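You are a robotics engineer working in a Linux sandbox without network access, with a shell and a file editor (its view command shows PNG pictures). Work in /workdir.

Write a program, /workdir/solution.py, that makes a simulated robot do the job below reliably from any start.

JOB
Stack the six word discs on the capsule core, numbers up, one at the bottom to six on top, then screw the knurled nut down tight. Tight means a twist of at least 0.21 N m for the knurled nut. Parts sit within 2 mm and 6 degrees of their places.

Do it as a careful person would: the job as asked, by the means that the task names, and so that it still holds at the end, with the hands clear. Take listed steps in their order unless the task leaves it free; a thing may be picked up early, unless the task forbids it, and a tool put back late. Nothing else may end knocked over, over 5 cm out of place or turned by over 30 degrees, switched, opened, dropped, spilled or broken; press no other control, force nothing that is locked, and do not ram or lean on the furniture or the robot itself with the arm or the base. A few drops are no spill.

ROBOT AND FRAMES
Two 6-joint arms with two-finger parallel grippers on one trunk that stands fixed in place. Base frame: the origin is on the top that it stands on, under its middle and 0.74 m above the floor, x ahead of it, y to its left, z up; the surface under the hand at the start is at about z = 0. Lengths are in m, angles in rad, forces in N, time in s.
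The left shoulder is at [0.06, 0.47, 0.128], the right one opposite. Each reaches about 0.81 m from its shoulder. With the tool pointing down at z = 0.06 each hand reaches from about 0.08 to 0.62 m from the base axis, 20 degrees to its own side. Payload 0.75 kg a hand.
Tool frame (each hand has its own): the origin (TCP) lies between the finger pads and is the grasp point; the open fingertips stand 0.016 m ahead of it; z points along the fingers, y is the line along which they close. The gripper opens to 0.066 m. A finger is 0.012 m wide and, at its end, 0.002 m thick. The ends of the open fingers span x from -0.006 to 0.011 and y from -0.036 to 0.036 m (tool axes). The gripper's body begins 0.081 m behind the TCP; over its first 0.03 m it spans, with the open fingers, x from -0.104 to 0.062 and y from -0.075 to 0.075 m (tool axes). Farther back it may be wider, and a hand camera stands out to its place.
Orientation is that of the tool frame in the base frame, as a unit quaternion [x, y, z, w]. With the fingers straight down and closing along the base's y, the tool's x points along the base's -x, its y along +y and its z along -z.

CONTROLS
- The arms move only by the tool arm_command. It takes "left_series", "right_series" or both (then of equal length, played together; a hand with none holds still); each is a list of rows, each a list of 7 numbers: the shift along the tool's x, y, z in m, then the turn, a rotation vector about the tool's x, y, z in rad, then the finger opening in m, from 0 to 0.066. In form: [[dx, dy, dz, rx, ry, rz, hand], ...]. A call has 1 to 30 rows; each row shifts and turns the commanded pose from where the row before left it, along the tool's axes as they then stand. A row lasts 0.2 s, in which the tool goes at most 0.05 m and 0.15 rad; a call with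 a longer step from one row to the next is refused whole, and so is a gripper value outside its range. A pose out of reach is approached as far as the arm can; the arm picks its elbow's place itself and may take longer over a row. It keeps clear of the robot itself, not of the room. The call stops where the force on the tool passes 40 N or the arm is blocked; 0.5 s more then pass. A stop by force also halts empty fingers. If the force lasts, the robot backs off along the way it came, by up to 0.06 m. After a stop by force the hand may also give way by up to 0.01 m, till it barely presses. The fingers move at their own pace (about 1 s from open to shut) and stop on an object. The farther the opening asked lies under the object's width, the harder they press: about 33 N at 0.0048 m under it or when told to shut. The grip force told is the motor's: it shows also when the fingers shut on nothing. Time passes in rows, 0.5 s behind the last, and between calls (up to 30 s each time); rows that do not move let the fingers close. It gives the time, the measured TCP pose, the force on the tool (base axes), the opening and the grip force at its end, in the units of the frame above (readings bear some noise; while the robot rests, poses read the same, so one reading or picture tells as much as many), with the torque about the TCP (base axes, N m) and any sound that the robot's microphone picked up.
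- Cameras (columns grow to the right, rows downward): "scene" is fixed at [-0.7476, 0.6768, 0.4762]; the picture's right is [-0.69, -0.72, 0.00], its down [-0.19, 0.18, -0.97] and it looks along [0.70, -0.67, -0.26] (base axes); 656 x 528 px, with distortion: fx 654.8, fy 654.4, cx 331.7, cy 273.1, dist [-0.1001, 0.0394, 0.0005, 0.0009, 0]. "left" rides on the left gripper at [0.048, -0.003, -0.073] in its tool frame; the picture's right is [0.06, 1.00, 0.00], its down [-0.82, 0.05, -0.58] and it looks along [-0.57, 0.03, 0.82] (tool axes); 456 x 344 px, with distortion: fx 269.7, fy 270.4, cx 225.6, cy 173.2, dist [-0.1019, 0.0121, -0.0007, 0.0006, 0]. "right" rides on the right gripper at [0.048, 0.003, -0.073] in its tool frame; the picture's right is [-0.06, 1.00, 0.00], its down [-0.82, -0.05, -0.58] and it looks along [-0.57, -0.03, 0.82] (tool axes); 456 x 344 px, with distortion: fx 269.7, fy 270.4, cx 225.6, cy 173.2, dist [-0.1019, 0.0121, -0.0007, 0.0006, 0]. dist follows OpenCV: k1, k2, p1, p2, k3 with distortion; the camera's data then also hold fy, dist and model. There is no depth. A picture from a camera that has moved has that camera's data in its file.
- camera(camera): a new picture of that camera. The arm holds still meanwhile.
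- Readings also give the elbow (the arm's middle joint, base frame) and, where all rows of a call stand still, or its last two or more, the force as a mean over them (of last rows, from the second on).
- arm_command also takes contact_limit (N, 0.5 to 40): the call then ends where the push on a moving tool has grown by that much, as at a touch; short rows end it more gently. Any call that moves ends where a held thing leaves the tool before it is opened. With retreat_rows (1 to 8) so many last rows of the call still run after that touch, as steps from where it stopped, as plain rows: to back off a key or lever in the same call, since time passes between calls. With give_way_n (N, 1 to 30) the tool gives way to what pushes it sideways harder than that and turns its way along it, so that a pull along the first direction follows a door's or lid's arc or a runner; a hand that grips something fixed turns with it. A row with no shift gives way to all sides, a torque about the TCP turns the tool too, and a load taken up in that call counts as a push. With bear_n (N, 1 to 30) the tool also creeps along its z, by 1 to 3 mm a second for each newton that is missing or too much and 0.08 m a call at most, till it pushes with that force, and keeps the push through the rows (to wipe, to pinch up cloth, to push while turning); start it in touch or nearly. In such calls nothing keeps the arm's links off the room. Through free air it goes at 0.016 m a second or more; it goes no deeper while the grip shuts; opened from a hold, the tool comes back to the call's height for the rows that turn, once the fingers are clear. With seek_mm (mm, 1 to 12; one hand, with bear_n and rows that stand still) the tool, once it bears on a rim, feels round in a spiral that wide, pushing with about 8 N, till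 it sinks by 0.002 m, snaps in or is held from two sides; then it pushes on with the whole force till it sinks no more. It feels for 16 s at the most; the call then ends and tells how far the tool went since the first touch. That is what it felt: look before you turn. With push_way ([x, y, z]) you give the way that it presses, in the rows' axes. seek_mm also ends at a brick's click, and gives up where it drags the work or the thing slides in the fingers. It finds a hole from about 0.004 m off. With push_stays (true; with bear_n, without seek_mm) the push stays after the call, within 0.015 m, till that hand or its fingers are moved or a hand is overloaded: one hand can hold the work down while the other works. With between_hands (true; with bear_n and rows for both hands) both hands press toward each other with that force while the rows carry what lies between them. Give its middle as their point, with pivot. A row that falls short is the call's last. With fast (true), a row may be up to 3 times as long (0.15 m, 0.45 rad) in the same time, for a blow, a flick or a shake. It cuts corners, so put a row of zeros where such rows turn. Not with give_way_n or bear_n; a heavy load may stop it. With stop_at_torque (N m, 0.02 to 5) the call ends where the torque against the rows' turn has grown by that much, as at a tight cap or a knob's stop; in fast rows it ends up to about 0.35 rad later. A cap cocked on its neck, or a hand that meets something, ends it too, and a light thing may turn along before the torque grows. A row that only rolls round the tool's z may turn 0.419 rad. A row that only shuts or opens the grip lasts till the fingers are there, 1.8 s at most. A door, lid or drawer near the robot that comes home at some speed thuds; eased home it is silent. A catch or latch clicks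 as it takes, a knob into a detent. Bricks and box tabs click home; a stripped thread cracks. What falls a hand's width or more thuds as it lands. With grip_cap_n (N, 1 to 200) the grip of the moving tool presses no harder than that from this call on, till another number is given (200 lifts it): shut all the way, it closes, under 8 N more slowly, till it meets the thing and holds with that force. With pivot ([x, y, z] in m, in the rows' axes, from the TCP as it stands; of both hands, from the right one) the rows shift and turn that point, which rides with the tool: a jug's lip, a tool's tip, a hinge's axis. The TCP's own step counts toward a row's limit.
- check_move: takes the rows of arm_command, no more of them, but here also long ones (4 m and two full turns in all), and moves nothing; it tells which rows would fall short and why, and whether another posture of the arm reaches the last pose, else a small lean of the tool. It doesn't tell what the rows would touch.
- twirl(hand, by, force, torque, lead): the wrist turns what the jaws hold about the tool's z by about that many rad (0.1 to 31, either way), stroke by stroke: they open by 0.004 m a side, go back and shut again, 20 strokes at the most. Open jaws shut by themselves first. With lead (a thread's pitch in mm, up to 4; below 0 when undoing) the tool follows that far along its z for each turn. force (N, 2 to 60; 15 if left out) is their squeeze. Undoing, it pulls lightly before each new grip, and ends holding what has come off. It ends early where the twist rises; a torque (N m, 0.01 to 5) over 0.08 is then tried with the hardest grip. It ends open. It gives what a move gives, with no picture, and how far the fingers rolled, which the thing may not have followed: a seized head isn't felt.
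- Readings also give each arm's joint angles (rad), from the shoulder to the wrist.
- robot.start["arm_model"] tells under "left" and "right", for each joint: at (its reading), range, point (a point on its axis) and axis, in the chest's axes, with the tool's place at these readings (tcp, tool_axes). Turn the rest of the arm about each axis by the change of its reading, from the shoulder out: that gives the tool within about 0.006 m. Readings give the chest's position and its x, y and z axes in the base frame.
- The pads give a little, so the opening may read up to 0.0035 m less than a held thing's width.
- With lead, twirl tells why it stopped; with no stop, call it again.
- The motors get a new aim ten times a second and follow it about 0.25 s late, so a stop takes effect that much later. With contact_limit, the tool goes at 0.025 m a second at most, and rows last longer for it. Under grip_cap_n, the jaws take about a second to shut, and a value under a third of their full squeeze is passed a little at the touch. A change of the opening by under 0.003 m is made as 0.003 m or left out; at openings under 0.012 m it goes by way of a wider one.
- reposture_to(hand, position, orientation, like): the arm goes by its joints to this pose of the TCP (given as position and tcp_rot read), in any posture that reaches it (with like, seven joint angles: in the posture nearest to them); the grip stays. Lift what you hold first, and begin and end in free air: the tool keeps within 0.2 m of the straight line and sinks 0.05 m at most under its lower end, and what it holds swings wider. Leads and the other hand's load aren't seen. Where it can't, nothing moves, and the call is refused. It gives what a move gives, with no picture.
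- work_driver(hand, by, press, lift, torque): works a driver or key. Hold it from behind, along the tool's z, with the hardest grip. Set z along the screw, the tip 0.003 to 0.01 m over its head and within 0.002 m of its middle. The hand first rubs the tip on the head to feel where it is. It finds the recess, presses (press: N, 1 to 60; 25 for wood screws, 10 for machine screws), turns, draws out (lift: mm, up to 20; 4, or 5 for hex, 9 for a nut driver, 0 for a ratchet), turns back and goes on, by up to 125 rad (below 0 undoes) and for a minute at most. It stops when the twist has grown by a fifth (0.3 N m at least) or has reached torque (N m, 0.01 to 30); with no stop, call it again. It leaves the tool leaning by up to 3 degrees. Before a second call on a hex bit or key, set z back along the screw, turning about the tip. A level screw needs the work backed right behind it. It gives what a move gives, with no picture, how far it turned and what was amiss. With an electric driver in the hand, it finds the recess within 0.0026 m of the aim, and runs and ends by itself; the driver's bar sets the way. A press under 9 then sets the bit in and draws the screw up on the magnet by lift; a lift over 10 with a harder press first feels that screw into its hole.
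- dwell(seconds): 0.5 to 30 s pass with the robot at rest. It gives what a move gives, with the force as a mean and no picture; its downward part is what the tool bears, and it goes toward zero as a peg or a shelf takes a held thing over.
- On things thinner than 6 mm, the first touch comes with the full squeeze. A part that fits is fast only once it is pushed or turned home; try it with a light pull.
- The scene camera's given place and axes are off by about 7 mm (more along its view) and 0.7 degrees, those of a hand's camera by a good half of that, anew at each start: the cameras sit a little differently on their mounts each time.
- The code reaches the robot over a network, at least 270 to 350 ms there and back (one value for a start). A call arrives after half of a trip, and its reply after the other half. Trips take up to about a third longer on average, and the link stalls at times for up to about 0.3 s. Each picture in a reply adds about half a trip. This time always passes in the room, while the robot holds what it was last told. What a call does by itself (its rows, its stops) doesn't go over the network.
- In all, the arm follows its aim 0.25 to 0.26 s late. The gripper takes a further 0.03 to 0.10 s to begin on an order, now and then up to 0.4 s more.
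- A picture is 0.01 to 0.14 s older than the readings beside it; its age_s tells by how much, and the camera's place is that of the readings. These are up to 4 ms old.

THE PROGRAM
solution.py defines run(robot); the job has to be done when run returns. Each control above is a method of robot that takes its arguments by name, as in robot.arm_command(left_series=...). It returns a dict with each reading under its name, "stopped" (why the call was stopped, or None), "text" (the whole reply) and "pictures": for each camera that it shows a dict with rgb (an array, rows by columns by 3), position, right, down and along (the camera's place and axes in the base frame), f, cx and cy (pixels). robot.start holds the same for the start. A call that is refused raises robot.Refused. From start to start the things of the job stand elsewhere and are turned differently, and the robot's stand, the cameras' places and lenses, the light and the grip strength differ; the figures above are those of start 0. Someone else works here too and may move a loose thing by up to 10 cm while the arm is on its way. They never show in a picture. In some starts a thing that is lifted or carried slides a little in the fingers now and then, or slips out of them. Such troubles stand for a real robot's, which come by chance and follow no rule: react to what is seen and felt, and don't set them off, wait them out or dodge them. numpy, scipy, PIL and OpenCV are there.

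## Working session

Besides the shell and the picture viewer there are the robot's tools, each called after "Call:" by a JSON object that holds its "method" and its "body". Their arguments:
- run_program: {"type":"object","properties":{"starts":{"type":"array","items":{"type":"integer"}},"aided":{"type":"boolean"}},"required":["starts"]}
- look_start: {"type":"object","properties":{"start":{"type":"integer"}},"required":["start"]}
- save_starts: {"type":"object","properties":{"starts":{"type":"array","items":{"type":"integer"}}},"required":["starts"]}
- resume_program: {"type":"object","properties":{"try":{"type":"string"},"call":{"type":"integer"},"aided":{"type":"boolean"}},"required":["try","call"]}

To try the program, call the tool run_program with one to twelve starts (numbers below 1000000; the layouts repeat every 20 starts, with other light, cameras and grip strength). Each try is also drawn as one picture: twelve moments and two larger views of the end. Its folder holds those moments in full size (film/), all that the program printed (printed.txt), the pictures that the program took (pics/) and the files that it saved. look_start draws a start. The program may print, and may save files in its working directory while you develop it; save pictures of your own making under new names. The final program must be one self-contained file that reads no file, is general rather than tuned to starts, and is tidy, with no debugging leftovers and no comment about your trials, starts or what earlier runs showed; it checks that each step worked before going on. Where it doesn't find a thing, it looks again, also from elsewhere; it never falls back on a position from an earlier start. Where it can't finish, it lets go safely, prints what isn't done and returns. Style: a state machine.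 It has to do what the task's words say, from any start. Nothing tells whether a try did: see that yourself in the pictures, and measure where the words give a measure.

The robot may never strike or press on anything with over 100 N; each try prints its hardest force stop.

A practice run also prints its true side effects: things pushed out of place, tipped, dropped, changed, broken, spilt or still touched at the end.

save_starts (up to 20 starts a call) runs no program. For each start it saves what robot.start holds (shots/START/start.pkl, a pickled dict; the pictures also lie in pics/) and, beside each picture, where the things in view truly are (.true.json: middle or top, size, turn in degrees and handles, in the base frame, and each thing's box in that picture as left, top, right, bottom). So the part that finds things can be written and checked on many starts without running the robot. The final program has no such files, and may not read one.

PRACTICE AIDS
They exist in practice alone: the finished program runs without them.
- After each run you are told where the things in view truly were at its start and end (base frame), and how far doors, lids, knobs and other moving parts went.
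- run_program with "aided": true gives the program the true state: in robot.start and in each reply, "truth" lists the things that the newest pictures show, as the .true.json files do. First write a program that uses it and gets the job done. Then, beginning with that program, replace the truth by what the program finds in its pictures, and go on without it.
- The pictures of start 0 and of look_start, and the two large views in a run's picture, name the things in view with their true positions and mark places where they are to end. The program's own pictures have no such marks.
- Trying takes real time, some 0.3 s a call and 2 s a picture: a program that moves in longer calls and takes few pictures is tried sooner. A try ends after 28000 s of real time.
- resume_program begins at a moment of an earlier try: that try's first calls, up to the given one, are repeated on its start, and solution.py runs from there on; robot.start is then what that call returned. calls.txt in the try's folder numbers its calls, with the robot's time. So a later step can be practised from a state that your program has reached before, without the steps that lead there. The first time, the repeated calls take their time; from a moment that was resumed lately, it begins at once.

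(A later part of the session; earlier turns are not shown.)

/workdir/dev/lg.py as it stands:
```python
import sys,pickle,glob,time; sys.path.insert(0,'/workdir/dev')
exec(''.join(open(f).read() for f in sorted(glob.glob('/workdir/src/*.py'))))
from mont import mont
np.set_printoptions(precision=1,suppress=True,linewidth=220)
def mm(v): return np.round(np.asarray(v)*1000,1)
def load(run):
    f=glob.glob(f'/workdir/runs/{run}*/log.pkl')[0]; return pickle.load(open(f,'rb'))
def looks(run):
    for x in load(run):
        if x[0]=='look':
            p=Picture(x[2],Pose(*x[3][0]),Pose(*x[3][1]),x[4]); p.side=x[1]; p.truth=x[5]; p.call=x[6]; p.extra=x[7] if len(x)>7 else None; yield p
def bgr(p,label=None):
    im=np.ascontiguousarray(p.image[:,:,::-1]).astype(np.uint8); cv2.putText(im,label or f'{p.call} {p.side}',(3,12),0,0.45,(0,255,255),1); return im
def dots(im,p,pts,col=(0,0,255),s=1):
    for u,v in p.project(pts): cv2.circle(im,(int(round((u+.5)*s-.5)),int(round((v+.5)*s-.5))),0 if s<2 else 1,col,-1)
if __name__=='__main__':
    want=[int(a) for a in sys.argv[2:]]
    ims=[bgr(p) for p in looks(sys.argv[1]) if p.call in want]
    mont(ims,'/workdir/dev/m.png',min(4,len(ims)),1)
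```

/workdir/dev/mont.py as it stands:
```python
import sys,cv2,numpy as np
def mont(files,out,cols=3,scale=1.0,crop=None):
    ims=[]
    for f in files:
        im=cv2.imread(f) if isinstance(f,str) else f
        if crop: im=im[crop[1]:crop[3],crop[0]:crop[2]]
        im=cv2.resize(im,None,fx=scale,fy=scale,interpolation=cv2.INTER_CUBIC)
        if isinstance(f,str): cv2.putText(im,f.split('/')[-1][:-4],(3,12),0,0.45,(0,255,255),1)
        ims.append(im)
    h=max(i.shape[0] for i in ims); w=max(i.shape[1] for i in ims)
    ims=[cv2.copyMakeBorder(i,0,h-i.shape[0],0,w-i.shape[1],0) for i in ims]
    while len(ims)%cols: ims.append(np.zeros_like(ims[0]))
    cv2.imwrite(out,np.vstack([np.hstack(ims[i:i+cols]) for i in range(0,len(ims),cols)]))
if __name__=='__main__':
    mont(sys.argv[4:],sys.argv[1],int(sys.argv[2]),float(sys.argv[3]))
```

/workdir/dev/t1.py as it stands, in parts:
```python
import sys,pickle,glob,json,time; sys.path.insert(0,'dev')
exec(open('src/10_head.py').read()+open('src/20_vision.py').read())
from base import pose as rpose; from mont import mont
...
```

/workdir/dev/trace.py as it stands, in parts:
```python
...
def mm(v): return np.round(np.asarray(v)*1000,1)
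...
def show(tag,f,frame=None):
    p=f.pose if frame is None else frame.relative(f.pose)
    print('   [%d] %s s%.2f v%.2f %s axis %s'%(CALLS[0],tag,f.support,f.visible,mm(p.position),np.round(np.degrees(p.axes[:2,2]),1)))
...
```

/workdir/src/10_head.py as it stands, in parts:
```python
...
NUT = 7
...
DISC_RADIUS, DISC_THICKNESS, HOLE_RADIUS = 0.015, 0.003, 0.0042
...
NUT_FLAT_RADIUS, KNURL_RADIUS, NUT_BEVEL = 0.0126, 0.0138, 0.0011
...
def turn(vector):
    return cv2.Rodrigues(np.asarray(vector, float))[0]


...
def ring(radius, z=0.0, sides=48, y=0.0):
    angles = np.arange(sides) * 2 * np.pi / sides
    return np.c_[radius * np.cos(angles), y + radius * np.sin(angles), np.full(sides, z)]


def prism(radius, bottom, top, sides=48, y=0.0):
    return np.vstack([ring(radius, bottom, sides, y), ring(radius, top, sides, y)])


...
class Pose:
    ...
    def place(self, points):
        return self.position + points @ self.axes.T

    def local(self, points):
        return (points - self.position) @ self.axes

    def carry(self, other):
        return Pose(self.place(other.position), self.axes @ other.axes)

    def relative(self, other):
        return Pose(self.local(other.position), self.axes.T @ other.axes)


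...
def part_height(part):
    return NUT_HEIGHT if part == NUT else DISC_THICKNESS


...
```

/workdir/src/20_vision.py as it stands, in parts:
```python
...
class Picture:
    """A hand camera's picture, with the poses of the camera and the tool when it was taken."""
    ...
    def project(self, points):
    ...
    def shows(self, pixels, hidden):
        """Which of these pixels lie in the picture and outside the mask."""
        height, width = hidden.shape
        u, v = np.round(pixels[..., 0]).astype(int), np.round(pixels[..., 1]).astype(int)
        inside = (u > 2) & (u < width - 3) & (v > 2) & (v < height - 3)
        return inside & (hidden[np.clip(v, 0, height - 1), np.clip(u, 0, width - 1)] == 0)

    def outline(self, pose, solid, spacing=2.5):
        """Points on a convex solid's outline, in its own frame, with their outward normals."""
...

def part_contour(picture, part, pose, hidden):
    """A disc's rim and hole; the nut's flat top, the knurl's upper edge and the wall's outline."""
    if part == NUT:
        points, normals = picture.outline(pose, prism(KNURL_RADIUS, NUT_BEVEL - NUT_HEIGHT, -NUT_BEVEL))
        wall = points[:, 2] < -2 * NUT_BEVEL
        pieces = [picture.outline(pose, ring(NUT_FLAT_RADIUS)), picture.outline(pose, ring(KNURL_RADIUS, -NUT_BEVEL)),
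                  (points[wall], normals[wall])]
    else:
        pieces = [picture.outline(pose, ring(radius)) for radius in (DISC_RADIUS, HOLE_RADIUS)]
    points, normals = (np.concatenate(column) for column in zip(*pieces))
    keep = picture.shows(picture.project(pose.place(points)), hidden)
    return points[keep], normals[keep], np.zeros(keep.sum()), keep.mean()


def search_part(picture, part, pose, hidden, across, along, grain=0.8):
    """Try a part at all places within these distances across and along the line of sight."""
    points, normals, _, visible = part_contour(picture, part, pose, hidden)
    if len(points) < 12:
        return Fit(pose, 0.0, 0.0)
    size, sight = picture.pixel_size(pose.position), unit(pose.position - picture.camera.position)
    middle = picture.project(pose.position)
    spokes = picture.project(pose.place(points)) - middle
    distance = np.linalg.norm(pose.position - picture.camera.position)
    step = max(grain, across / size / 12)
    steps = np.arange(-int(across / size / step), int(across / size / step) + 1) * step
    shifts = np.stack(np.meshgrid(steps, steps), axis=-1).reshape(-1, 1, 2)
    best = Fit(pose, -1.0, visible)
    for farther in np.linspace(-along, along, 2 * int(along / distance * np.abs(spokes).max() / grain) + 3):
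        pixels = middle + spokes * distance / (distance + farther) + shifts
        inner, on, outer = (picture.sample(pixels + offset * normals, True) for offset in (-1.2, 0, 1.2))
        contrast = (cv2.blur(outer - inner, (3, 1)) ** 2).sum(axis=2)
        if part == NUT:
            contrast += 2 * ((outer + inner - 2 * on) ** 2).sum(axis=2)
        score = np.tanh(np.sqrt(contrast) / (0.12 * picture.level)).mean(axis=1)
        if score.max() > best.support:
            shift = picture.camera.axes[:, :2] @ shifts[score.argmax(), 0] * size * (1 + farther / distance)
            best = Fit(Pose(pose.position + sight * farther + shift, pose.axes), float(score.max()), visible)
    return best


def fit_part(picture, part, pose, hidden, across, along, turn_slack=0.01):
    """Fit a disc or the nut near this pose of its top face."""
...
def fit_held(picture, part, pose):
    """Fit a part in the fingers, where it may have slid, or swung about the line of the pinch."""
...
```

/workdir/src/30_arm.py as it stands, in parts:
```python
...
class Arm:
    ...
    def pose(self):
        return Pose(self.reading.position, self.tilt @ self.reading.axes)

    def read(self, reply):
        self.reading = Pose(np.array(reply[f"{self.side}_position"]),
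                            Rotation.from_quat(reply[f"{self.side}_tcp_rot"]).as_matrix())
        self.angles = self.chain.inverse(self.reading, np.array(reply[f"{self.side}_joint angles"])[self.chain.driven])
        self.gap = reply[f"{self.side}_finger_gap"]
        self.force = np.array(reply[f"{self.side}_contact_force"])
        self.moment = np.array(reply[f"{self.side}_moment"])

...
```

```bash
cd /workdir && sed -n '140,165p;225,362p' runs/018_start0/printed.txt | cut -c1-200
```

```text
   [101]     e [ 0.7 -0.2 -4.8] F [0.9 1.5 4.2]
   [102]     e [ 0.8  0.  -7.2] F [0.8 1.3 2.8]
   [102]     e [ 0.8  0.  -7.2] F [0.8 1.3 2.8]
   [104] held s0.88 v0.76 [ 3.7  0.  10.6] ax [-15.    1.2]
   [104] holder s0.77 v0.60 [ 182.3 -143.9    2. ] ax [-0. -0.]
   [104]     e [  0.5  -0.3 -14.5] F [0.7 1.  3.3]
   [105] grip 66 gap 65.5 force 0.1 at [ 182.1 -143.5   48.1]
== INSPECT part 3 [105] t 156.9 cpu 9
   [106] r -> [ 182.3 -173.9  110. ] err [-0.1 -1.9  0.6] [ 0.  -0.2  0.4] F [ 2.3  4.5 -1.4] gap 65.5
   [107] holder s0.95 v1.00 [ 181.3 -144.     1.6] ax [-0.2 -0.3] tilt [-0.9  1.5  0. ]
INSPECT, disc 3: it hangs high on the core
== RECOVER part 3 [107] t 159.0 cpu 9
   [108] grip 66 gap 65.5 force 0.1 at [ 182.1 -176.1  110.5]
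== INSPECT part 3 [108] t 160.6 cpu 9
   [109] r -> [ 181.  -174.6  110. ] err [1.3 0.9 0.5] [ 0.2 -0.6  0.5] F [3.7 4.6 1.1] gap 65.5
   [110] holder s0.92 v0.99 [ 181.2 -144.9    1.5] ax [-0.3  0.1] tilt [-0.8  1.8  0. ]
INSPECT, disc 3: it hangs high on the core
== RECOVER part 3 [110] t 162.1 cpu 9
   [111] grip 66 gap 65.5 force 0.1 at [ 182.1 -173.9  110.3]
== INSPECT part 3 [111] t 163.7 cpu 9
   [112] r -> [ 180.7 -174.7  110. ] err [-0.9 -1.3 -0.4] [-0.3  0.5  0.1] F [ 2.2  2.7 -1.3] gap 65.5
   [113] holder s0.96 v1.00 [ 180.2 -144.2    1.3] ax [ 0.3 -0.1] tilt [-0.9  1.5  0. ]
INSPECT, disc 3: it hangs high on the core
== RECOVER part 3 [113] t 165.1 cpu 9
   [114] grip 66 gap 65.5 force 0.0 at [ 179.6 -176.1  109.6]
== INSPECT part 3 [114] t 166.7 cpu 9
   [161] held s1.00 v0.73 [ 3.1 -0.1  9.7] ax [ 0.3 -2. ]
== ALIGN part 5 [161] t 229.3 cpu 13
   [162] r -> [ 177.6 -171.8   87.1] err [-2.6  0.9 -0.2] [ 0.6  0.  -0. ] F [0.3 2.7 2.1] gap 28.6
   [163] held s0.76 v0.74 [ 3.8 -0.   9.8] ax [ 4.4 -2.1]
   [163] holder s0.90 v0.46 [ 177.2 -143.9   -0.3] ax [ 0.3 -0.2]
   [164] r -> [ 177.3 -139.7   71.1] err [ 0.1 -0.   1.2] [ 0.5  0.3 -0.1] F [1.2 1.4 3.9] gap 28.6
   [165] held s0.84 v0.72 [4.6 0.  7. ] ax [-4.  -1.2]
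   [165] holder s0.87 v0.64 [ 179.2 -144.3    0.2] ax [ 0.1 -0. ]
ALIGN, disc 5: it hangs askew in the fingers
== RECOVER part 5 [165] t 237.2 cpu 13
== ALIGN part 5 [165] t 237.2 cpu 13
   [166] r -> [ 179.2 -170.2   83.5] err [-1.6  0.4 -1.3] [-0.2  0.7 -0.2] F [0.7 4.1 1.8] gap 28.6
   [167] held s0.78 v0.75 [ 2.9  0.  11.7] ax [ 7.7 -1.8]
   [167] holder s0.86 v0.55 [ 178.5 -144.1   -0.2] ax [0.1 0.7]
   [168] r -> [ 178.2 -138.6   73.3] err [ 1.  -0.3  1.2] [ 0.  -0.7 -0.1] F [0.6 1.  2.6] gap 28.6
   [169] held s0.74 v0.75 [ 3.  -0.1 11.6] ax [ 7.4 -2.1]
   [169] holder s0.90 v0.59 [ 178.8 -143.6   -0.3] ax [ 0.1 -0. ]
== THREAD_DISC part 5 [169] t 243.2 cpu 14
   [169]     e [ 0.8  0.2 12.8] F [0.6 1.  2.6]
   [170]     e [-0.1  0.5 11.2] F [0.6 0.4 2.6]
   [171]     e [-0.3  0.1  8.8] F [0.1 0.4 3.1]
   [172]     e [-0.3  0.6  7.3] F [0.3 0.8 3.9]
   [173]     e [-0.   0.7  5.2] F [0.3 1.9 2.3]
   [174]     e [-0.3 -0.4  3.1] F [0.6 1.3 3.3]
   [175]     e [-0.4 -0.1  0.8] F [1.1 1.5 2.5]
   [176]     e [-0.  -0.4 -0.7] F [0.1 0.  5.2]
   !![177] arm_command: stopped in row 2 (right hand): it sank and bears again, or is held from two sides; the commanded pose is now the measured one {'time': 254.8, 'the right tool went since the fir
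   [177] seek [[0.0013, -0.0003, -0.0133]] F [0.  1.  3.2]
   [177]     e [  1.1  -0.4 -14.1] F [0.  1.  3.2]
   [177]     e [  1.1  -0.4 -14.1] F [0.  1.  3.2]
   [179] held s0.82 v0.74 [ 3.3 -0.2  9.7] ax [ 3.6 -3.5]
   [179] holder s0.88 v0.76 [ 179.4 -143.6   -0.1] ax [ 0.3 -0.1]
   [179]     e [  0.3  -0.6 -12.3] F [0.2 1.7 2. ]
   [180] grip 66 gap 65.8 force 0.1 at [ 179.5 -139.3   47.8]
== INSPECT part 5 [180] t 258.2 cpu 14
   [181] r -> [ 179.4 -173.6  110. ] err [-0.4  0.6 -1.6] [-0.4  0.   0. ] F [2.4 6.6 0.1] gap 65.8
   [182] holder s0.93 v1.00 [ 177.5 -143.3    0.8] ax [2. 0.] tilt [-0.5  0.2  0. ]
   [182] inspected s0.93 v1.00 top [-0.6 -1.  37.8] 0.3246742784976959
== FIND_PART part 6 [182] t 260.3 cpu 14
   [182] arm right lean 0.02 target [183.9  88.6  21.9]
== PICK part 6 [182] t 260.3 cpu 14
   [183] r -> [183.9  90.9  79.5] err [ 1.6 -1.2 14.1] [ 0.7 -0.2  0.2] F [ -3.2 -15.   -2.1] gap 47.6
   [184] note 6[187  89  22]
   [184] recognised [186.7  89.3  22.1] ax [-0.  -0.1]
   [185] r -> [186.7  91.7  44.1] err [ -0.2  -0.4 -14.2] [-0.8  0.1  0. ] F [0.4 3.1 2.5] gap 47.6
   [186] target s1.00 v1.00 [186.3  88.9  20.6] ax [-0.3 -0.5] tool [2.4 0.2 9.3] ax [0.1 0.4]
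   [187] r -> [186.3  91.2  30.2] err [ 0.6 -0.  -0.7] [-0.1  0.3  0.2] F [ 3.8 16.3  0.1] gap 47.6
   [187] settle True miss [ 0.6 -0.  -0.7] F [ 3.8 16.3  0.1]
   [188] target s0.99 v1.00 [186.3  89.   20.6] ax [-0.4 -0.5] tool [2.3 0.5 8.9] ax [-0.6  0.7]
   [188] settle True miss [ 0.6 -0.1 -0.6] F [ 3.8 16.3  0.1]
   [189] grip 0 gap 28.3 force 32.7 at [187.2  91.1  29.7]
   [190] held s1.00 v0.72 [2.7 0.  9.1] ax [-0.5  1.2]
== ALIGN part 6 [190] t 271.9 cpu 15
   [191] r -> [ 181.4 -170.5   86. ] err [-1.2 -1.7 -0.2] [-0.  -0.1  0.3] F [0.3 1.4 2.8] gap 28.3
   [192] held s0.67 v0.72 [ 2.5 -0.  10.8] ax [9.9 2.6]
   [192] holder s0.89 v0.45 [ 181.3 -143.1   -0. ] ax [-0.3 -0.1]
   [193] r -> [ 181.3 -139.    72.1] err [ 1.8 -1.  -1.1] [-0.  -0.4 -0.1] F [-0.7 -1.7  2.4] gap 28.3
   [194] held s0.85 v0.74 [ 0.9 -0.  12.5] ax [3.6 1.2]
   [194] holder s0.89 v0.55 [ 181.4 -143.7   -0.7] ax [0. 0.]
ALIGN, disc 6: it hangs askew in the fingers
== RECOVER part 6 [194] t 280.0 cpu 16
== ALIGN part 6 [194] t 280.0 cpu 16
   [195] r -> [ 181.6 -172.    87.8] err [-1.3  1.1 -1.6] [0.  0.5 0.2] F [1.3 3.3 1.6] gap 28.3
   [196] held s0.81 v0.70 [ 5.  -0.2  5. ] ax [-6.3  1.2]
   [196] holder s1.00 v0.44 [ 180.5 -143.4    0.1] ax [-0.2 -0.3]
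   [197] r -> [ 180.1 -139.4   67.5] err [-0.1  0.3  3. ] [ 0.4 -0.1  0.2] F [0.3 0.8 3.3] gap 28.3
   [198] held s0.95 v0.72 [ 2.6 -0.   9.4] ax [-1.3  1.5]
   [198] holder s0.85 v0.53 [ 182.2 -143.8    0.7] ax [ 0. -0.]
ALIGN, disc 6: it hangs askew in the fingers
== RECOVER part 6 [198] t 286.1 cpu 16
== ALIGN part 6 [198] t 286.1 cpu 16
   [199] r -> [ 182.5 -171.4   86.2] err [ 2.1 -1.  -1.1] [-0.3 -0.6  0.2] F [-0.8 -1.   0.7] gap 28.3
   [200] held s0.74 v0.73 [ 2.3  0.  11. ] ax [15.2  0.9]
   [200] holder s0.98 v0.46 [ 180.8 -144.1   -0.1] ax [-0.4  0.5]
   [201] r -> [ 180.3 -138.2   72.2] err [-0.4 -1.2 -0.1] [-0.5 -0.1 -0.4] F [-0.5 -1.5  2.5] gap 28.3
   [202] held s0.86 v0.73 [ 1.5  0.1 11.4] ax [2.  1.2]
   [202] holder s0.94 v0.62 [ 180.  -143.7   -1. ] ax [ 0.1 -0.1]
ALIGN, disc 6: it hangs askew in the fingers
== RECOVER part 6 [202] t 292.2 cpu 16
== SET_DOWN part 6 [202] t 292.2 cpu 16
   [203] r -> [ 260.3 -138.1   33.4] err [-0.3  3.8  3.6] [1.2 0.2 0.1] F [-2.  -0.6  7. ] gap 28.3
   [204] r -> [ 260.3 -138.1   17.4] err [-3.6  1.5 -0.5] [-0.3 -0.2  1. ] F [-4.  -2.1  6.1] gap 28.3
   [205] settle False miss [-3.8  1.1  2.4] F [-6.  -4.  13.3]
   [206] grip 66 gap 65.8 force 0.0 at [ 252.3 -135.5   16.5]
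== FIND_PART part 6 [206] t 301.6 cpu 17
   [207] r -> [ 260. -175.  170.] err [ 9.3 -6.  -5.5] [-0.1  0.  -1. ] F [ 1.3  0.4 -4. ] gap 66.1
   [208] note 6[ 254 -140    3]
   [209] r -> [ 260. -105.  170.] err [-1.7  1.3 -0.6] [ 0.  -0.2 -0.1] F [-3.2 -6.8 -3.4] gap 66.1
   [210] note 6[ 257 -139    0] 7[ 172 -108  -26]
   [210] arm right lean 0.00 target [ 256.7 -138.6   -0.1]
== PICK part 6 [210] t 307.6 cpu 18
   [211] r -> [ 256.7 -136.1   79.5] err [3.3 1.  0.3] [ 0.2  0.2 -0.1] F [1.2 0.3 2.6] gap 47.9
   [212] note 6[ 256 -139    2]
   [212] recognised [ 255.8 -139.     2.4] ax [-0.   0.1]
   [213] r -> [ 255.8 -136.5   24.4] err [-0.   0.1  0.2] [-0.1 -0.3  0.5] F [0.9 0.3 3.7] gap 47.9
   [214] target s1.00 v1.00 [ 256.  -139.6    3.4] ax [ 0.3 -0.5] tool [ 3.2 -0.1 21.2] ax [ 0.6 -0.6]
   [215] r -> [ 256.  -137.1   12.9] err [-0.3  1.1  2.9] [-0.1  0.  -0.1] F [ 0.2  0.2 12. ] gap 48.2
   [215] settle False miss [-0.3  1.1  2.9] F [ 0.2  0.2 12. ]
   [216] target s1.00 v1.00 [ 256.1 -139.8    3.1] ax [ 0.3 -0.5] tool [ 3.8 -0.4 12.7] ax [ 0.6 -0.3]
   [216] settle False miss [-0.4  1.3  3.2] F [ 0.2  0.2 12. ]
   [217] grip 0 gap 28.0 force 33.0 at [ 252.4 -135.2   15.6]
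   [218] held s0.99 v0.75 [ 4.  -0.  12.5] ax [0.3 0.5]
== ALIGN part 6 [218] t 319.0 cpu 19
   [219] r -> [ 180.1 -169.6   87.5] err [ 1.8 -0.7 -4.7] [-0.5 -0.1 -0.3] F [2.1 3.  2.3] gap 28.0
   [220] held s0.81 v0.75 [ 5.   0.1 10.6] ax [-2.   0.9]
   [220] holder s0.97 v0.43 [ 180.  -143.2    0.5] ax [ 0.1 -0.2]
   [221] r -> [ 180.5 -138.9   73.2] err [0.6 0.3 2.8] [ 0.1 -0.1 -0.2] F [1.3 1.9 2.5] gap 28.0
   [222] held s0.93 v0.75 [ 4.2 -0.  12.2] ax [-0.7  0.1]
   [222] holder s0.86 v0.60 [ 182.1 -143.3    1. ] ax [ 0. -0.]
== THREAD_DISC part 6 [222] t 325.7 cpu 20
   [222]     e [-1.1  1.  11.7] F [1.3 1.9 2.5]
   [223]     e [-1.7  0.9 10. ] F [-0.2  2.2  2.3]
   [224]     e [ 0.1 -0.2  8.3] F [0.7 1.3 2.5]
   [225]     e [0.1 0.3 6. ] F [0.1 1.8 2.6]
   [226]     e [ 0.3 -0.9  3.8] F [0.4 1.3 2.9]
   [227]     e [ 0.1 -0.5  1.6] F [ 0.6 -0.4  2.8]
   [228]     e [0.4 0.3 0.1] F [-0.8 -0.8  5.1]
   !![229] arm_command: stopped in row 2 (right hand): it sank and bears again, or is held from two sides; the commanded pose is now the measured one {'time': 338.9, 'the right tool went since the fir
   [229] seek [[-0.0012, -0.0006, -0.0115]] F [1.1 1.8 4. ]
   [229]     e [ -0.7  -0.3 -11.8] F [1.1 1.8 4. ]
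   [229]     e [ -0.7  -0.3 -11.8] F [1.1 1.8 4. ]
   [231] held s0.80 v0.74 [ 4.2 -0.  12.1] ax [-2.  1.]
   [231] holder s0.81 v0.60 [ 181.4 -143.5   -0.2] ax [ 0.1 -0.1]
   [231]     e [ -0.1  -0.1 -10.4] F [0.7 1.4 3. ]
   [232] grip 66 gap 66.1 force 0.1 at [ 181.5 -139.8   52.7]
== INSPECT part 6 [232] t 342.5 cpu 20
   [233] r -> [ 181.4 -173.5  110. ] err [ 0.  -0.9 -1.4] [-0.3 -0.1  0.2] F [ 2.   5.9 -0.5] gap 66.1
   [234] holder s0.80 v1.00 [ 179.7 -143.5    0.5] ax [ 0.5 -0.1] tilt [-0.7  0.5  0. ]
   [234] inspected s0.92 v1.00 top [-0.4 -0.9 41.9] 0.27464035153388977
== FIND_PART part 7 [234] t 344.6 cpu 20
   [235] r -> [ 171.6 -143.4  170. ] err [-1.5 -0.2 -1.2] [-0.4  0.   0.1] F [-1.5 -5.2 -2.6] gap 66.1
   [236] note 3[360 -75 -25]
   [237] r -> [171.6 -73.4 170. ] err [ 2.  -0.3 -0.1] [0.  0.3 0. ] F [-1.2 -7.3 -2.2] gap 66.1
   [238] note 7[ 183 -109  -15]
   [238] arm right lean 0.00 target [ 183.1 -109.1  -15.3]
== PICK part 7 [238] t 349.8 cpu 22
   [239] r -> [ 183.1 -107.6   75. ] err [0.5 1.4 2.6] [ 0.3  0.2 -0.4] F [0.2 0.7 3. ] gap 47.9
   [240] note 
```

```bash
cd /workdir && python - <<'E'
exec(open('/workdir/dev/lg.py').read().split("if __name__")[0])
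a={p.call:p for p in looks('018_start0')}; b={p.call:p for p in looks('018_start5')}
print(sorted(a))
ims=[bgr(a[c]) for c in(7,8,28,30,329,331)]+[bgr(b[c]) for c in(7,8,28,30,40,43)]
mont(ims,'/workdir/dev/m.png',4,1)
E
```

```text
[7, 8, 10, 13, 15, 18, 20, 22, 24, 26, 28, 30, 40, 43, 45, 47, 50, 57, 59, 61, 74, 77, 79, 81, 87, 89, 91, 93, 104, 107, 110, 113, 116, 118, 120, 122, 124, 126, 128, 139, 142, 144, 146, 148, 150, 156, 161, 163, 165, 167, 169, 179, 182, 184, 186, 188, 190, 192, 194, 196, 198, 200, 202, 208, 210, 212, 214, 216, 218, 220, 222, 231, 234, 236, 238, 240, 243, 245, 247, 249, 251, 253, 255, 257, 259, 261, 263, 266, 268, 270, 272, 275, 277, 279, 281, 284, 286, 288, 290, 293, 295, 297, 300, 302, 304, 306, 308, 310, 312, 315, 317, 319, 321, 323, 325, 327, 329, 331]
```

View /workdir/dev/m.png

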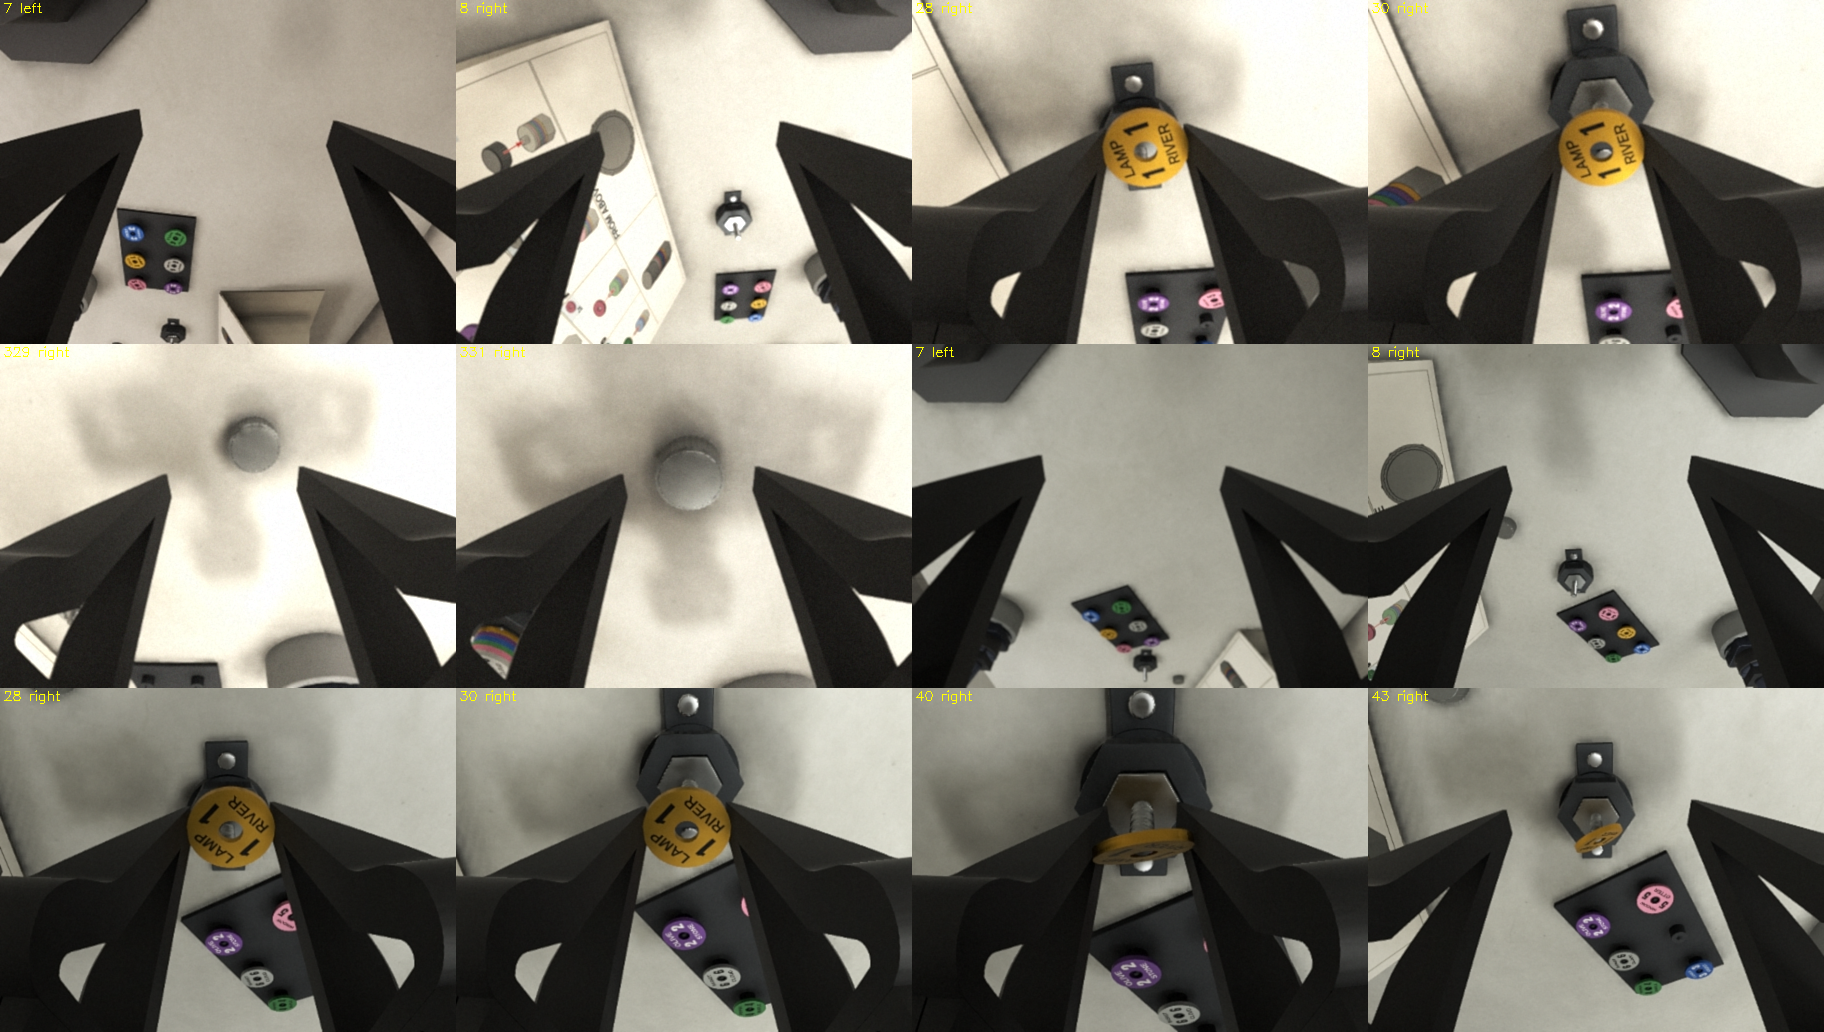

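```bash
cd /workdir && cat > dev/h1.py <<'E'
exec(open('/workdir/dev/lg.py').read().split("if __name__")[0])
def held_sets(run):
    """(part, shut picture, later pictures)"""
    part=None; cur=None; out=[]
    for x in load(run):
        if x[0]=='state': part=x[2]; st=x[1]
        if x[0]=='look':
            p=Picture(x[2],Pose(*x[3][0]),Pose(*x[3][1]),x[4]); p.side=x[1]; p.truth=x[5]; p.call=x[6]; p.run=run
            if 0.02<p.gap<0.032:
                if st=='PICK': cur=(part,p,[]); out.append(cur)
                elif cur: cur[2].append(p)
    return out
def zoom(p,pos,pts=None,k=4,w=60):
    px=p.project(pos); M=np.array([[k,0,w*k-k*px[0]],[0,k,w*k-k*px[1]]]); im=cv2.warpAffine(bgr(p,' '),M,(2*w*k,2*w*k),flags=cv2.INTER_CUBIC)
    if pts is not None:
        for u,v in p.project(pts)@M[:,:2].T+M[:,2]: cv2.circle(im,(int(round(u)),int(round(v))),1,(0,0,255),-1)
    cv2.putText(im,'%s %d'%(p.run[4:],p.call),(2,12),0,.45,(0,255,255),1); return im
if __name__=='__main__':
    ims=[]
    for run in ['018_start0','018_start18']:
        for part,p,later in held_sets(run):
            if part in(1,3,5,6) and len(ims)<24 and len(later)>2:
                for q in later[:3]: ims.append(zoom(q,q.tool.place(np.array([.002,0,.009])),k=3,w=52))
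    mont(ims,'dev/m.png',6,1)
E
python dev/h1.py
```

```text
(no output)
```

View /workdir/dev/m.png

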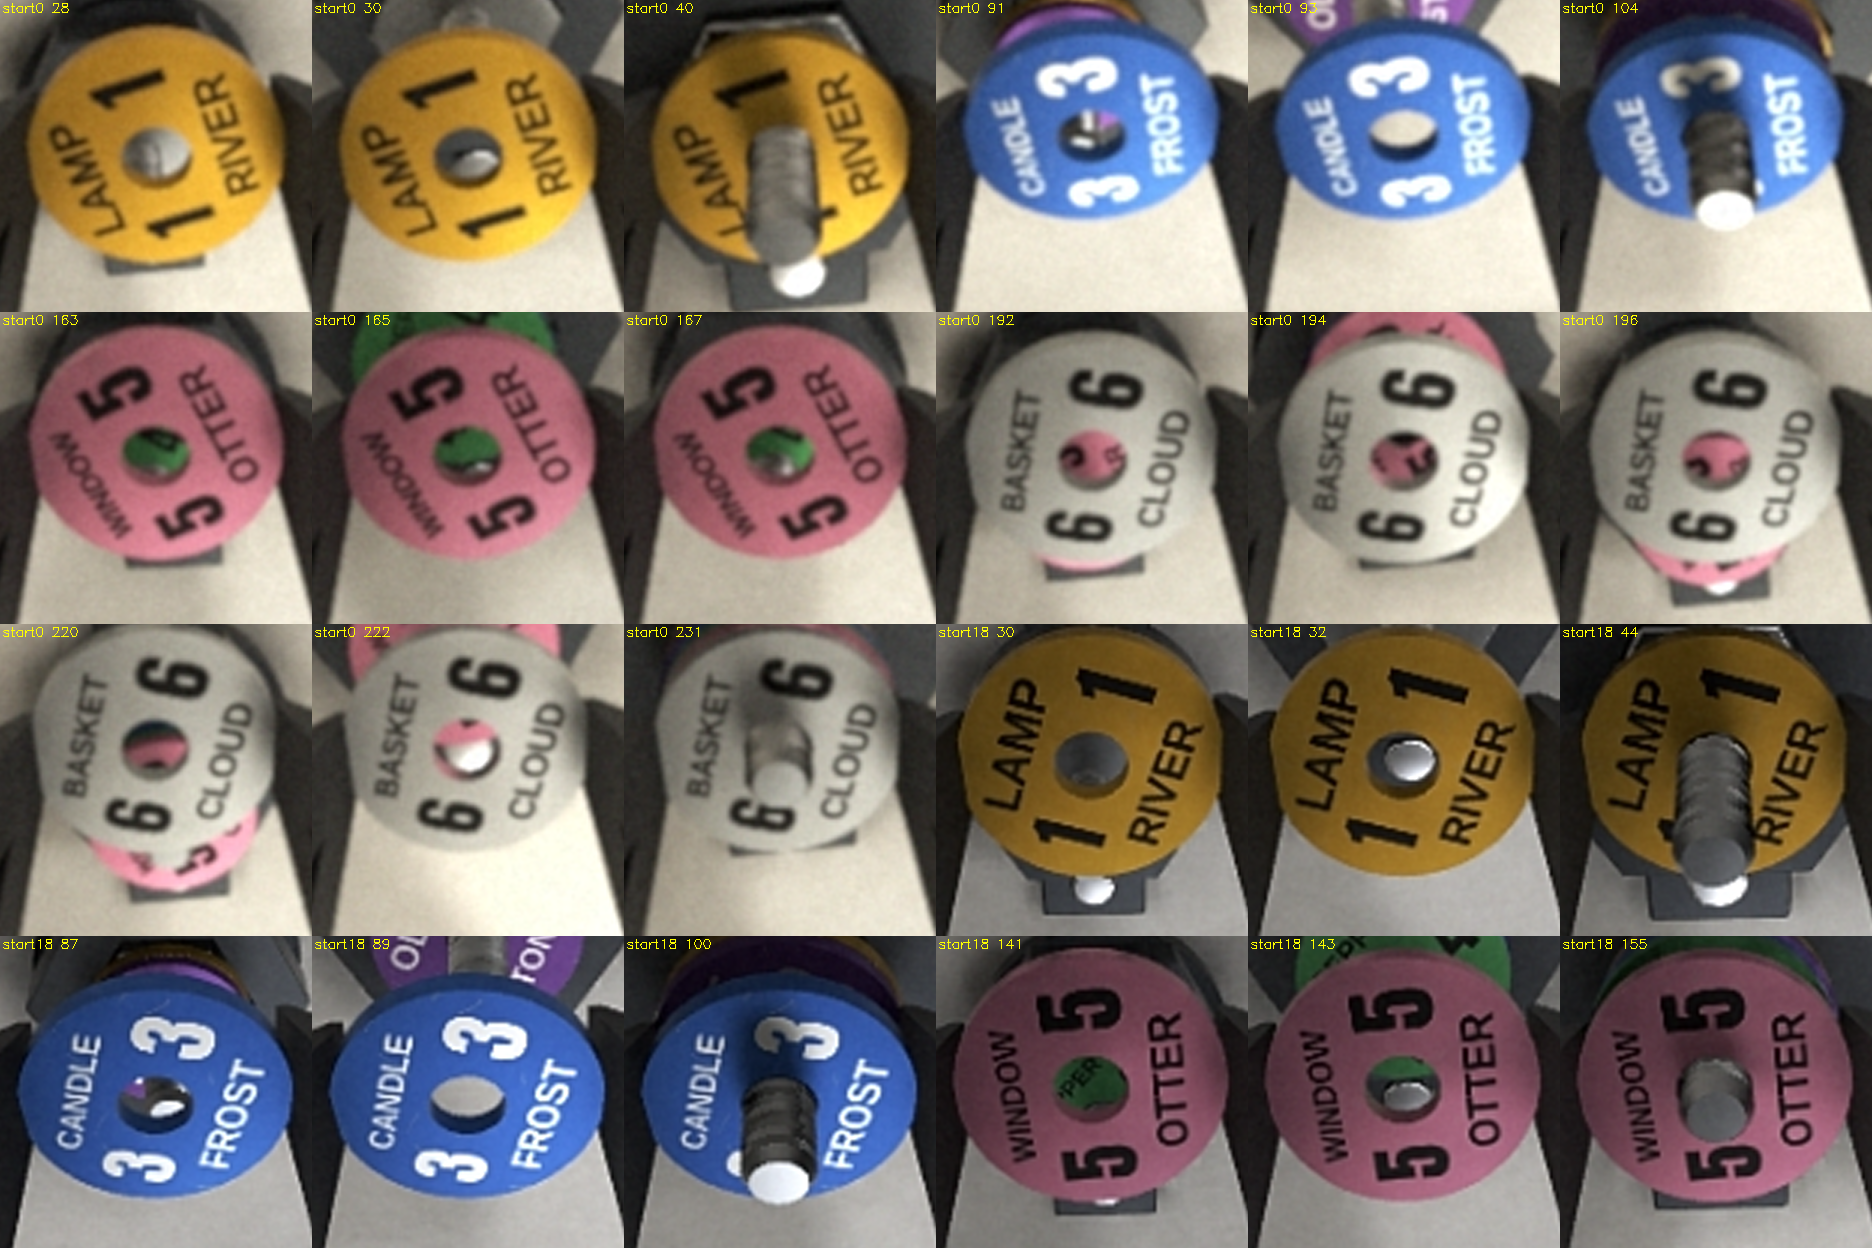

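```bash
cd /workdir && python - <<'E'
p='src/20_vision.py'; s=open(p).read()
a=s.index("def part_contour("); b=s.index("def search_part(")
s=s[:a]+'''def part_contour(picture, part, pose, hidden):
    """The rims of a part's top face, and the lower edges of its walls where these show."""
    bevel = NUT_BEVEL if part == NUT else 0.0
    radius, height = KNURL_RADIUS if part == NUT else DISC_RADIUS, part_height(part)
    points, normals = picture.outline(pose, prism(radius, bevel - height, -bevel))
    wall = points[:, 2] < -bevel - 0.001
    pieces = [picture.outline(pose, ring(radius, -bevel)), (points[wall], normals[wall]),
              picture.outline(pose, ring(NUT_FLAT_RADIUS if part == NUT else HOLE_RADIUS))]
    if part != NUT:
        points, normals = picture.outline(pose, ring(HOLE_RADIUS, -height))
        sight = pose.local(picture.camera.position) - points
        through = np.linalg.norm((points + sight * height / sight[:, 2:])[:, :2], axis=1) < HOLE_RADIUS
        pieces.append((points[through], normals[through]))
    points, normals = (np.concatenate(column) for column in zip(*pieces))
    keep = picture.shows(picture.project(pose.place(points)), hidden)
    return points[keep], normals[keep], np.zeros(keep.sum()), keep.mean()


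'''+s[b:]
open(p,'w').write(s)
E
cat > dev/h2.py <<'E'
exec(open('/workdir/dev/h1.py').read().split("if __name__")[0])
runs=sys.argv[1:]; D=[]
for run in runs:
    for part,p,later in held_sets(run):
        if part==NUT: continue
        best=max([fit_part(p,part,p.tool.carry(Pose(np.array([.0025,0,.009]),turn([0,t,0])@np.diag([-1.,1,-1]))),p.fingers,.004,.004,.1) for t in(0,-.15,.15,-.3,.3)],key=lambda f:f.support)
        ref=p.tool.relative(best.pose); line='%s %d ref s%.2f %s %s |'%(run[4:],part,best.support,mm(ref.position),np.degrees(ref.axes[:2,2]))
        for q in later[:4]:
            f=fit_held(q,part,q.tool.carry(ref)); h=q.tool.relative(f.pose); d=np.r_[mm(h.position-ref.position),np.degrees(h.axes[:2,2]-ref.axes[:2,2])]; D.append(d)
            line+=' s%.2f %s'%(f.support,d)
        print(line)
D=np.array(D); np.set_printoptions(precision=2); print('median abs',np.median(abs(D),0),'p90',np.percentile(abs(D),90,axis=0),'median',np.median(D,0))
E
python dev/h2.py 018_start0 018_start5 018_start13 018_start18
```

```text
Traceback (most recent call last):
  File "/workdir/dev/h2.py", line 1, in <module>
    exec(open('/workdir/dev/h1.py').read().split("if __name__")[0])
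    ~~~~^^^^^^^^^^^^^^^^^^^^^^^^^^^^^^^^^^^^^^^^^^^^^^^^^^^^^^^^^^^
  File "<string>", line 1
    exec(open('/workdir/dev/lg.py').read().split("
                                                 ^
SyntaxError: unterminated string literal (detected at line 1)
```

```bash
cd /workdir && cat > dev/lib.py <<'E'
exec(open('/workdir/dev/lg.py').read().split("if __name__")[0])
def pics(run):
    """pictures with the state, part and last known holder"""
    part=st=holder=None
    for x in load(run):
        if x[0]=='state': st,part=x[1],x[2]; holder=x[4] and Pose(*x[4])
        if x[0]=='look':
            p=Picture(x[2],Pose(*x[3][0]),Pose(*x[3][1]),x[4]); p.side=x[1]; p.truth=x[5]; p.call=x[6]; p.run=run; p.state=st; p.part=part; p.holder=holder; yield p
def held_sets(run):
    cur=None; out=[]
    for p in pics(run):
        if 0.02<p.gap<0.032:
            if p.state=='PICK': cur=(p.part,p,[]); out.append(cur)
            elif cur: cur[2].append(p)
    return out
def zoom(p,pos,pts=None,k=4,w=60,label=''):
    px=p.project(pos); M=np.array([[k,0,w*k-k*px[0]],[0,k,w*k-k*px[1]]]); im=cv2.warpAffine(bgr(p,' '),M,(int(2*w*k),int(2*w*k)),flags=cv2.INTER_CUBIC)
    if pts is not None:
        for u,v in p.project(pts)@M[:,:2].T+M[:,2]: cv2.circle(im,(int(round(u)),int(round(v))),1,(0,0,255),-1)
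    cv2.putText(im,'%s %d %s'%(p.run[4:],p.call,label),(2,12),0,.45,(0,255,255),1); return im
E
rm dev/h1.py; sed -i '1s/.*/exec(open("\/workdir\/dev\/lib.py").read())/' dev/h2.py; python dev/h2.py 018_start0 018_start5 018_start13 018_start18
```

```text
start0 1 ref s0.72 [ 1.  -0.  10.3] [4.9 0.4] | s0.78 [ 1.2  0.  -2.  -3.1  0.7] s0.85 [ 1.   0.  -1.7 -4.   0.8] s0.72 [ 0.9  0.  -1.8 -2.5  0.1]
start0 2 ref s0.78 [ 1.8  0.  11.4] [3.6 0.8] | s0.86 [ 0.5 -0.  -0.9 -2.8 -0.1] s0.77 [ 0.2 -0.  -0.3 -1.7 -0.4] s0.82 [ 0.1 -0.1 -0.1 -0.8 -0.5]
start0 3 ref s0.52 [ 1.9  0.  11.7] [-19.    1.2] | s0.95 [ 1.1 -0.   0.1  4.9 -0. ] s1.00 [ 1.6 -0.  -0.7  4.2 -0. ] s0.62 [-0.4  0.1  4.5 -9.3 -1.1]
start0 4 ref s0.89 [ 0.1 -0.1  9. ] [-17.1  -0.1] | s0.98 [-0.2  0.   0.3 -0.1 -0.1] s0.98 [-0.1  0.   0.1 -0.2 -0.1] s0.88 [ 0.6  0.  -1.1 -0.9 -0.2]
start0 5 ref s0.87 [ 2.4 -0.1 11.1] [ 2.5 -1.8] | s0.79 [ 1.   0.  -1.9 -3.9 -0.4] s0.85 [ 0.5 -0.  -0.9 -2.4 -0.1] s0.77 [ 0.5 -0.  -0.8 -2.4 -0.1] s0.85 [ 0.6 -0.  -1.  -2.7 -0.6]
start0 6 ref s0.59 [ 1.   0.  10.7] [-2.7  1.2] | s0.77 [ 1.7  0.1 -1.6  0.4 -0.1] s0.86 [ 1.5 -0.  -1.3  1.5 -0.4] s0.84 [ 1.6 -0.  -1.3  1.6 -0.1] s0.93 [ 1.2 -0.  -0.7  2.4  0.3]
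start0 6 ref s0.86 [ 4.1  0.  12.3] [-0.1  0.6] | s0.80 [ 0.  -0.   0.   0.3 -1.1] s0.87 [-0.2 -0.1  0.4  0.2 -0.3] s0.69 [ 0.1 -0.1 -0.1 -1.8  0.5]
start5 1 ref s0.90 [ 1.4 -0.1  8.3] [ 1.7 -0.2] | s0.94 [ 0.3  0.  -0.6 -1.4  0.4] s0.89 [ 0.3  0.  -0.5 -1.8  0.3] s0.64 [ 3.3  0.1  8.5 21.1  0.2]
start13 1 ref s0.93 [3.  0.1 9.6] [ 0.2 -0.7] | s0.90 [ 0.  -0.  -0.1 -0.3 -0.2] s0.94 [-0.   0.   0.1 -0.4  0.4] s0.74 [-0.  -0.   0.1  0.7 -0.3]
start13 2 ref s0.90 [2.  0.1 7.9] [0.4 0.2] | s0.90 [-0.2 -0.   0.3  0.4  0.1] s0.94 [-0.1  0.   0.1 -0.1  0.1] s0.72 [-0.1  0.   0.  -0.2  0.3]
start13 3 ref s0.88 [2.8 0.1 9. ] [ 0.4 -0.7] | s0.90 [-0.   0.   0.1 -0.2 -0. ] s0.90 [ 0.   0.  -0.1 -0.5  0.2] s0.80 [-0.  -0.   0.  -0.   0.2]
start13 4 ref s0.93 [2.4 0.1 8.2] [-0.5 -0.3] | s0.90 [-0.2 -0.   0.5  0.8 -0.3] s0.91 [-0.2 -0.   0.5  0.6 -0.1] s0.83 [-0.3  0.   0.3 -3.6  0.6]
start13 5 ref s0.93 [2.2 0.1 7.9] [0.1 0.1] | s0.82 [-0.1 -0.   0.2  0.2 -0.3] s0.92 [-0.   0.   0.1  0.   0.2] s0.87 [-0.2 -0.   0.5  0.7 -0.1] s0.92 [-0.1  0.   0.2 -0.1  0.1]
start13 6 ref s0.93 [3.1 0.1 8.6] [ 0.2 -0.1] | s0.91 [-0.1  0.   0.1  0.1  0.1] s0.91 [-0.   0.   0.1 -0.2 -0. ] s0.68 [ 0.6 -0.1 -1.5 14.8 -2.8]
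start18 1 ref s0.90 [ 3.1 -0.1 10.2] [ 1.  -0.1] | s0.88 [-0.1  0.   0.3  0.6  0.4] s0.82 [-0.  -0.   0.1 -0.2  0. ] s0.72 [ 0.3 -0.1 -2.5 19.5  0.8]
start18 2 ref s0.89 [ 2.1 -0.1  9.7] [ 1.6 -0.4] | s0.91 [-0.1  0.   0.2  0.2  0.3] s0.87 [-0.1 -0.   0.2  0.1 -0. ] s0.81 [-0.1 -0.   0.  -1.9  0.1]
start18 3 ref s0.94 [ 1.4 -0.1  6.9] [-11.1  -0.5] | s0.96 [ 0.1  0.  -0.  -0.2  0.1] s1.00 [ 0.   0.   0.1 -0.1  0.2] s0.87 [ 0.2  0.  -0.4 -0.4  0.1]
start18 4 ref s0.91 [ 2.9 -0.1  9.8] [-11.6   0.2] | s0.92 [ 0.1  0.  -0.1 -0.2  0.1] s0.96 [-0.1 -0.   0.2  0.1  0.1] s0.90 [ 0.  -0.  -0.1 -1.6 -0.2]
start18 5 ref s0.92 [ 2.8 -0.1  8.1] [ 1.5 -0.5] | s0.81 [ 0.1  0.  -0.2 -0.3  0.2] s0.89 [ 0.2  0.  -0.3 -0.7  0.1] s0.77 [ 0.1 -0.  -0.3 -0.6 -0. ]
start18 6 ref s0.94 [ 3.5 -0.1 10.5] [0.3 0.4] | s0.82 [ 0.1  0.  -0.1 -0.7  0.3] s0.88 [ 0.1  0.  -0.1 -0.4  0.4] s0.86 [ 0.  -0.   0.1  0.2 -0.2] s0.69 [ 0.1 -0.   1.4  8.6  0.1]
median abs [0.1  0.   0.3  0.63 0.19] p90 [1.17 0.1  1.67 4.14 0.6 ] median [ 0.05  0.    0.   -0.17  0.04]
```

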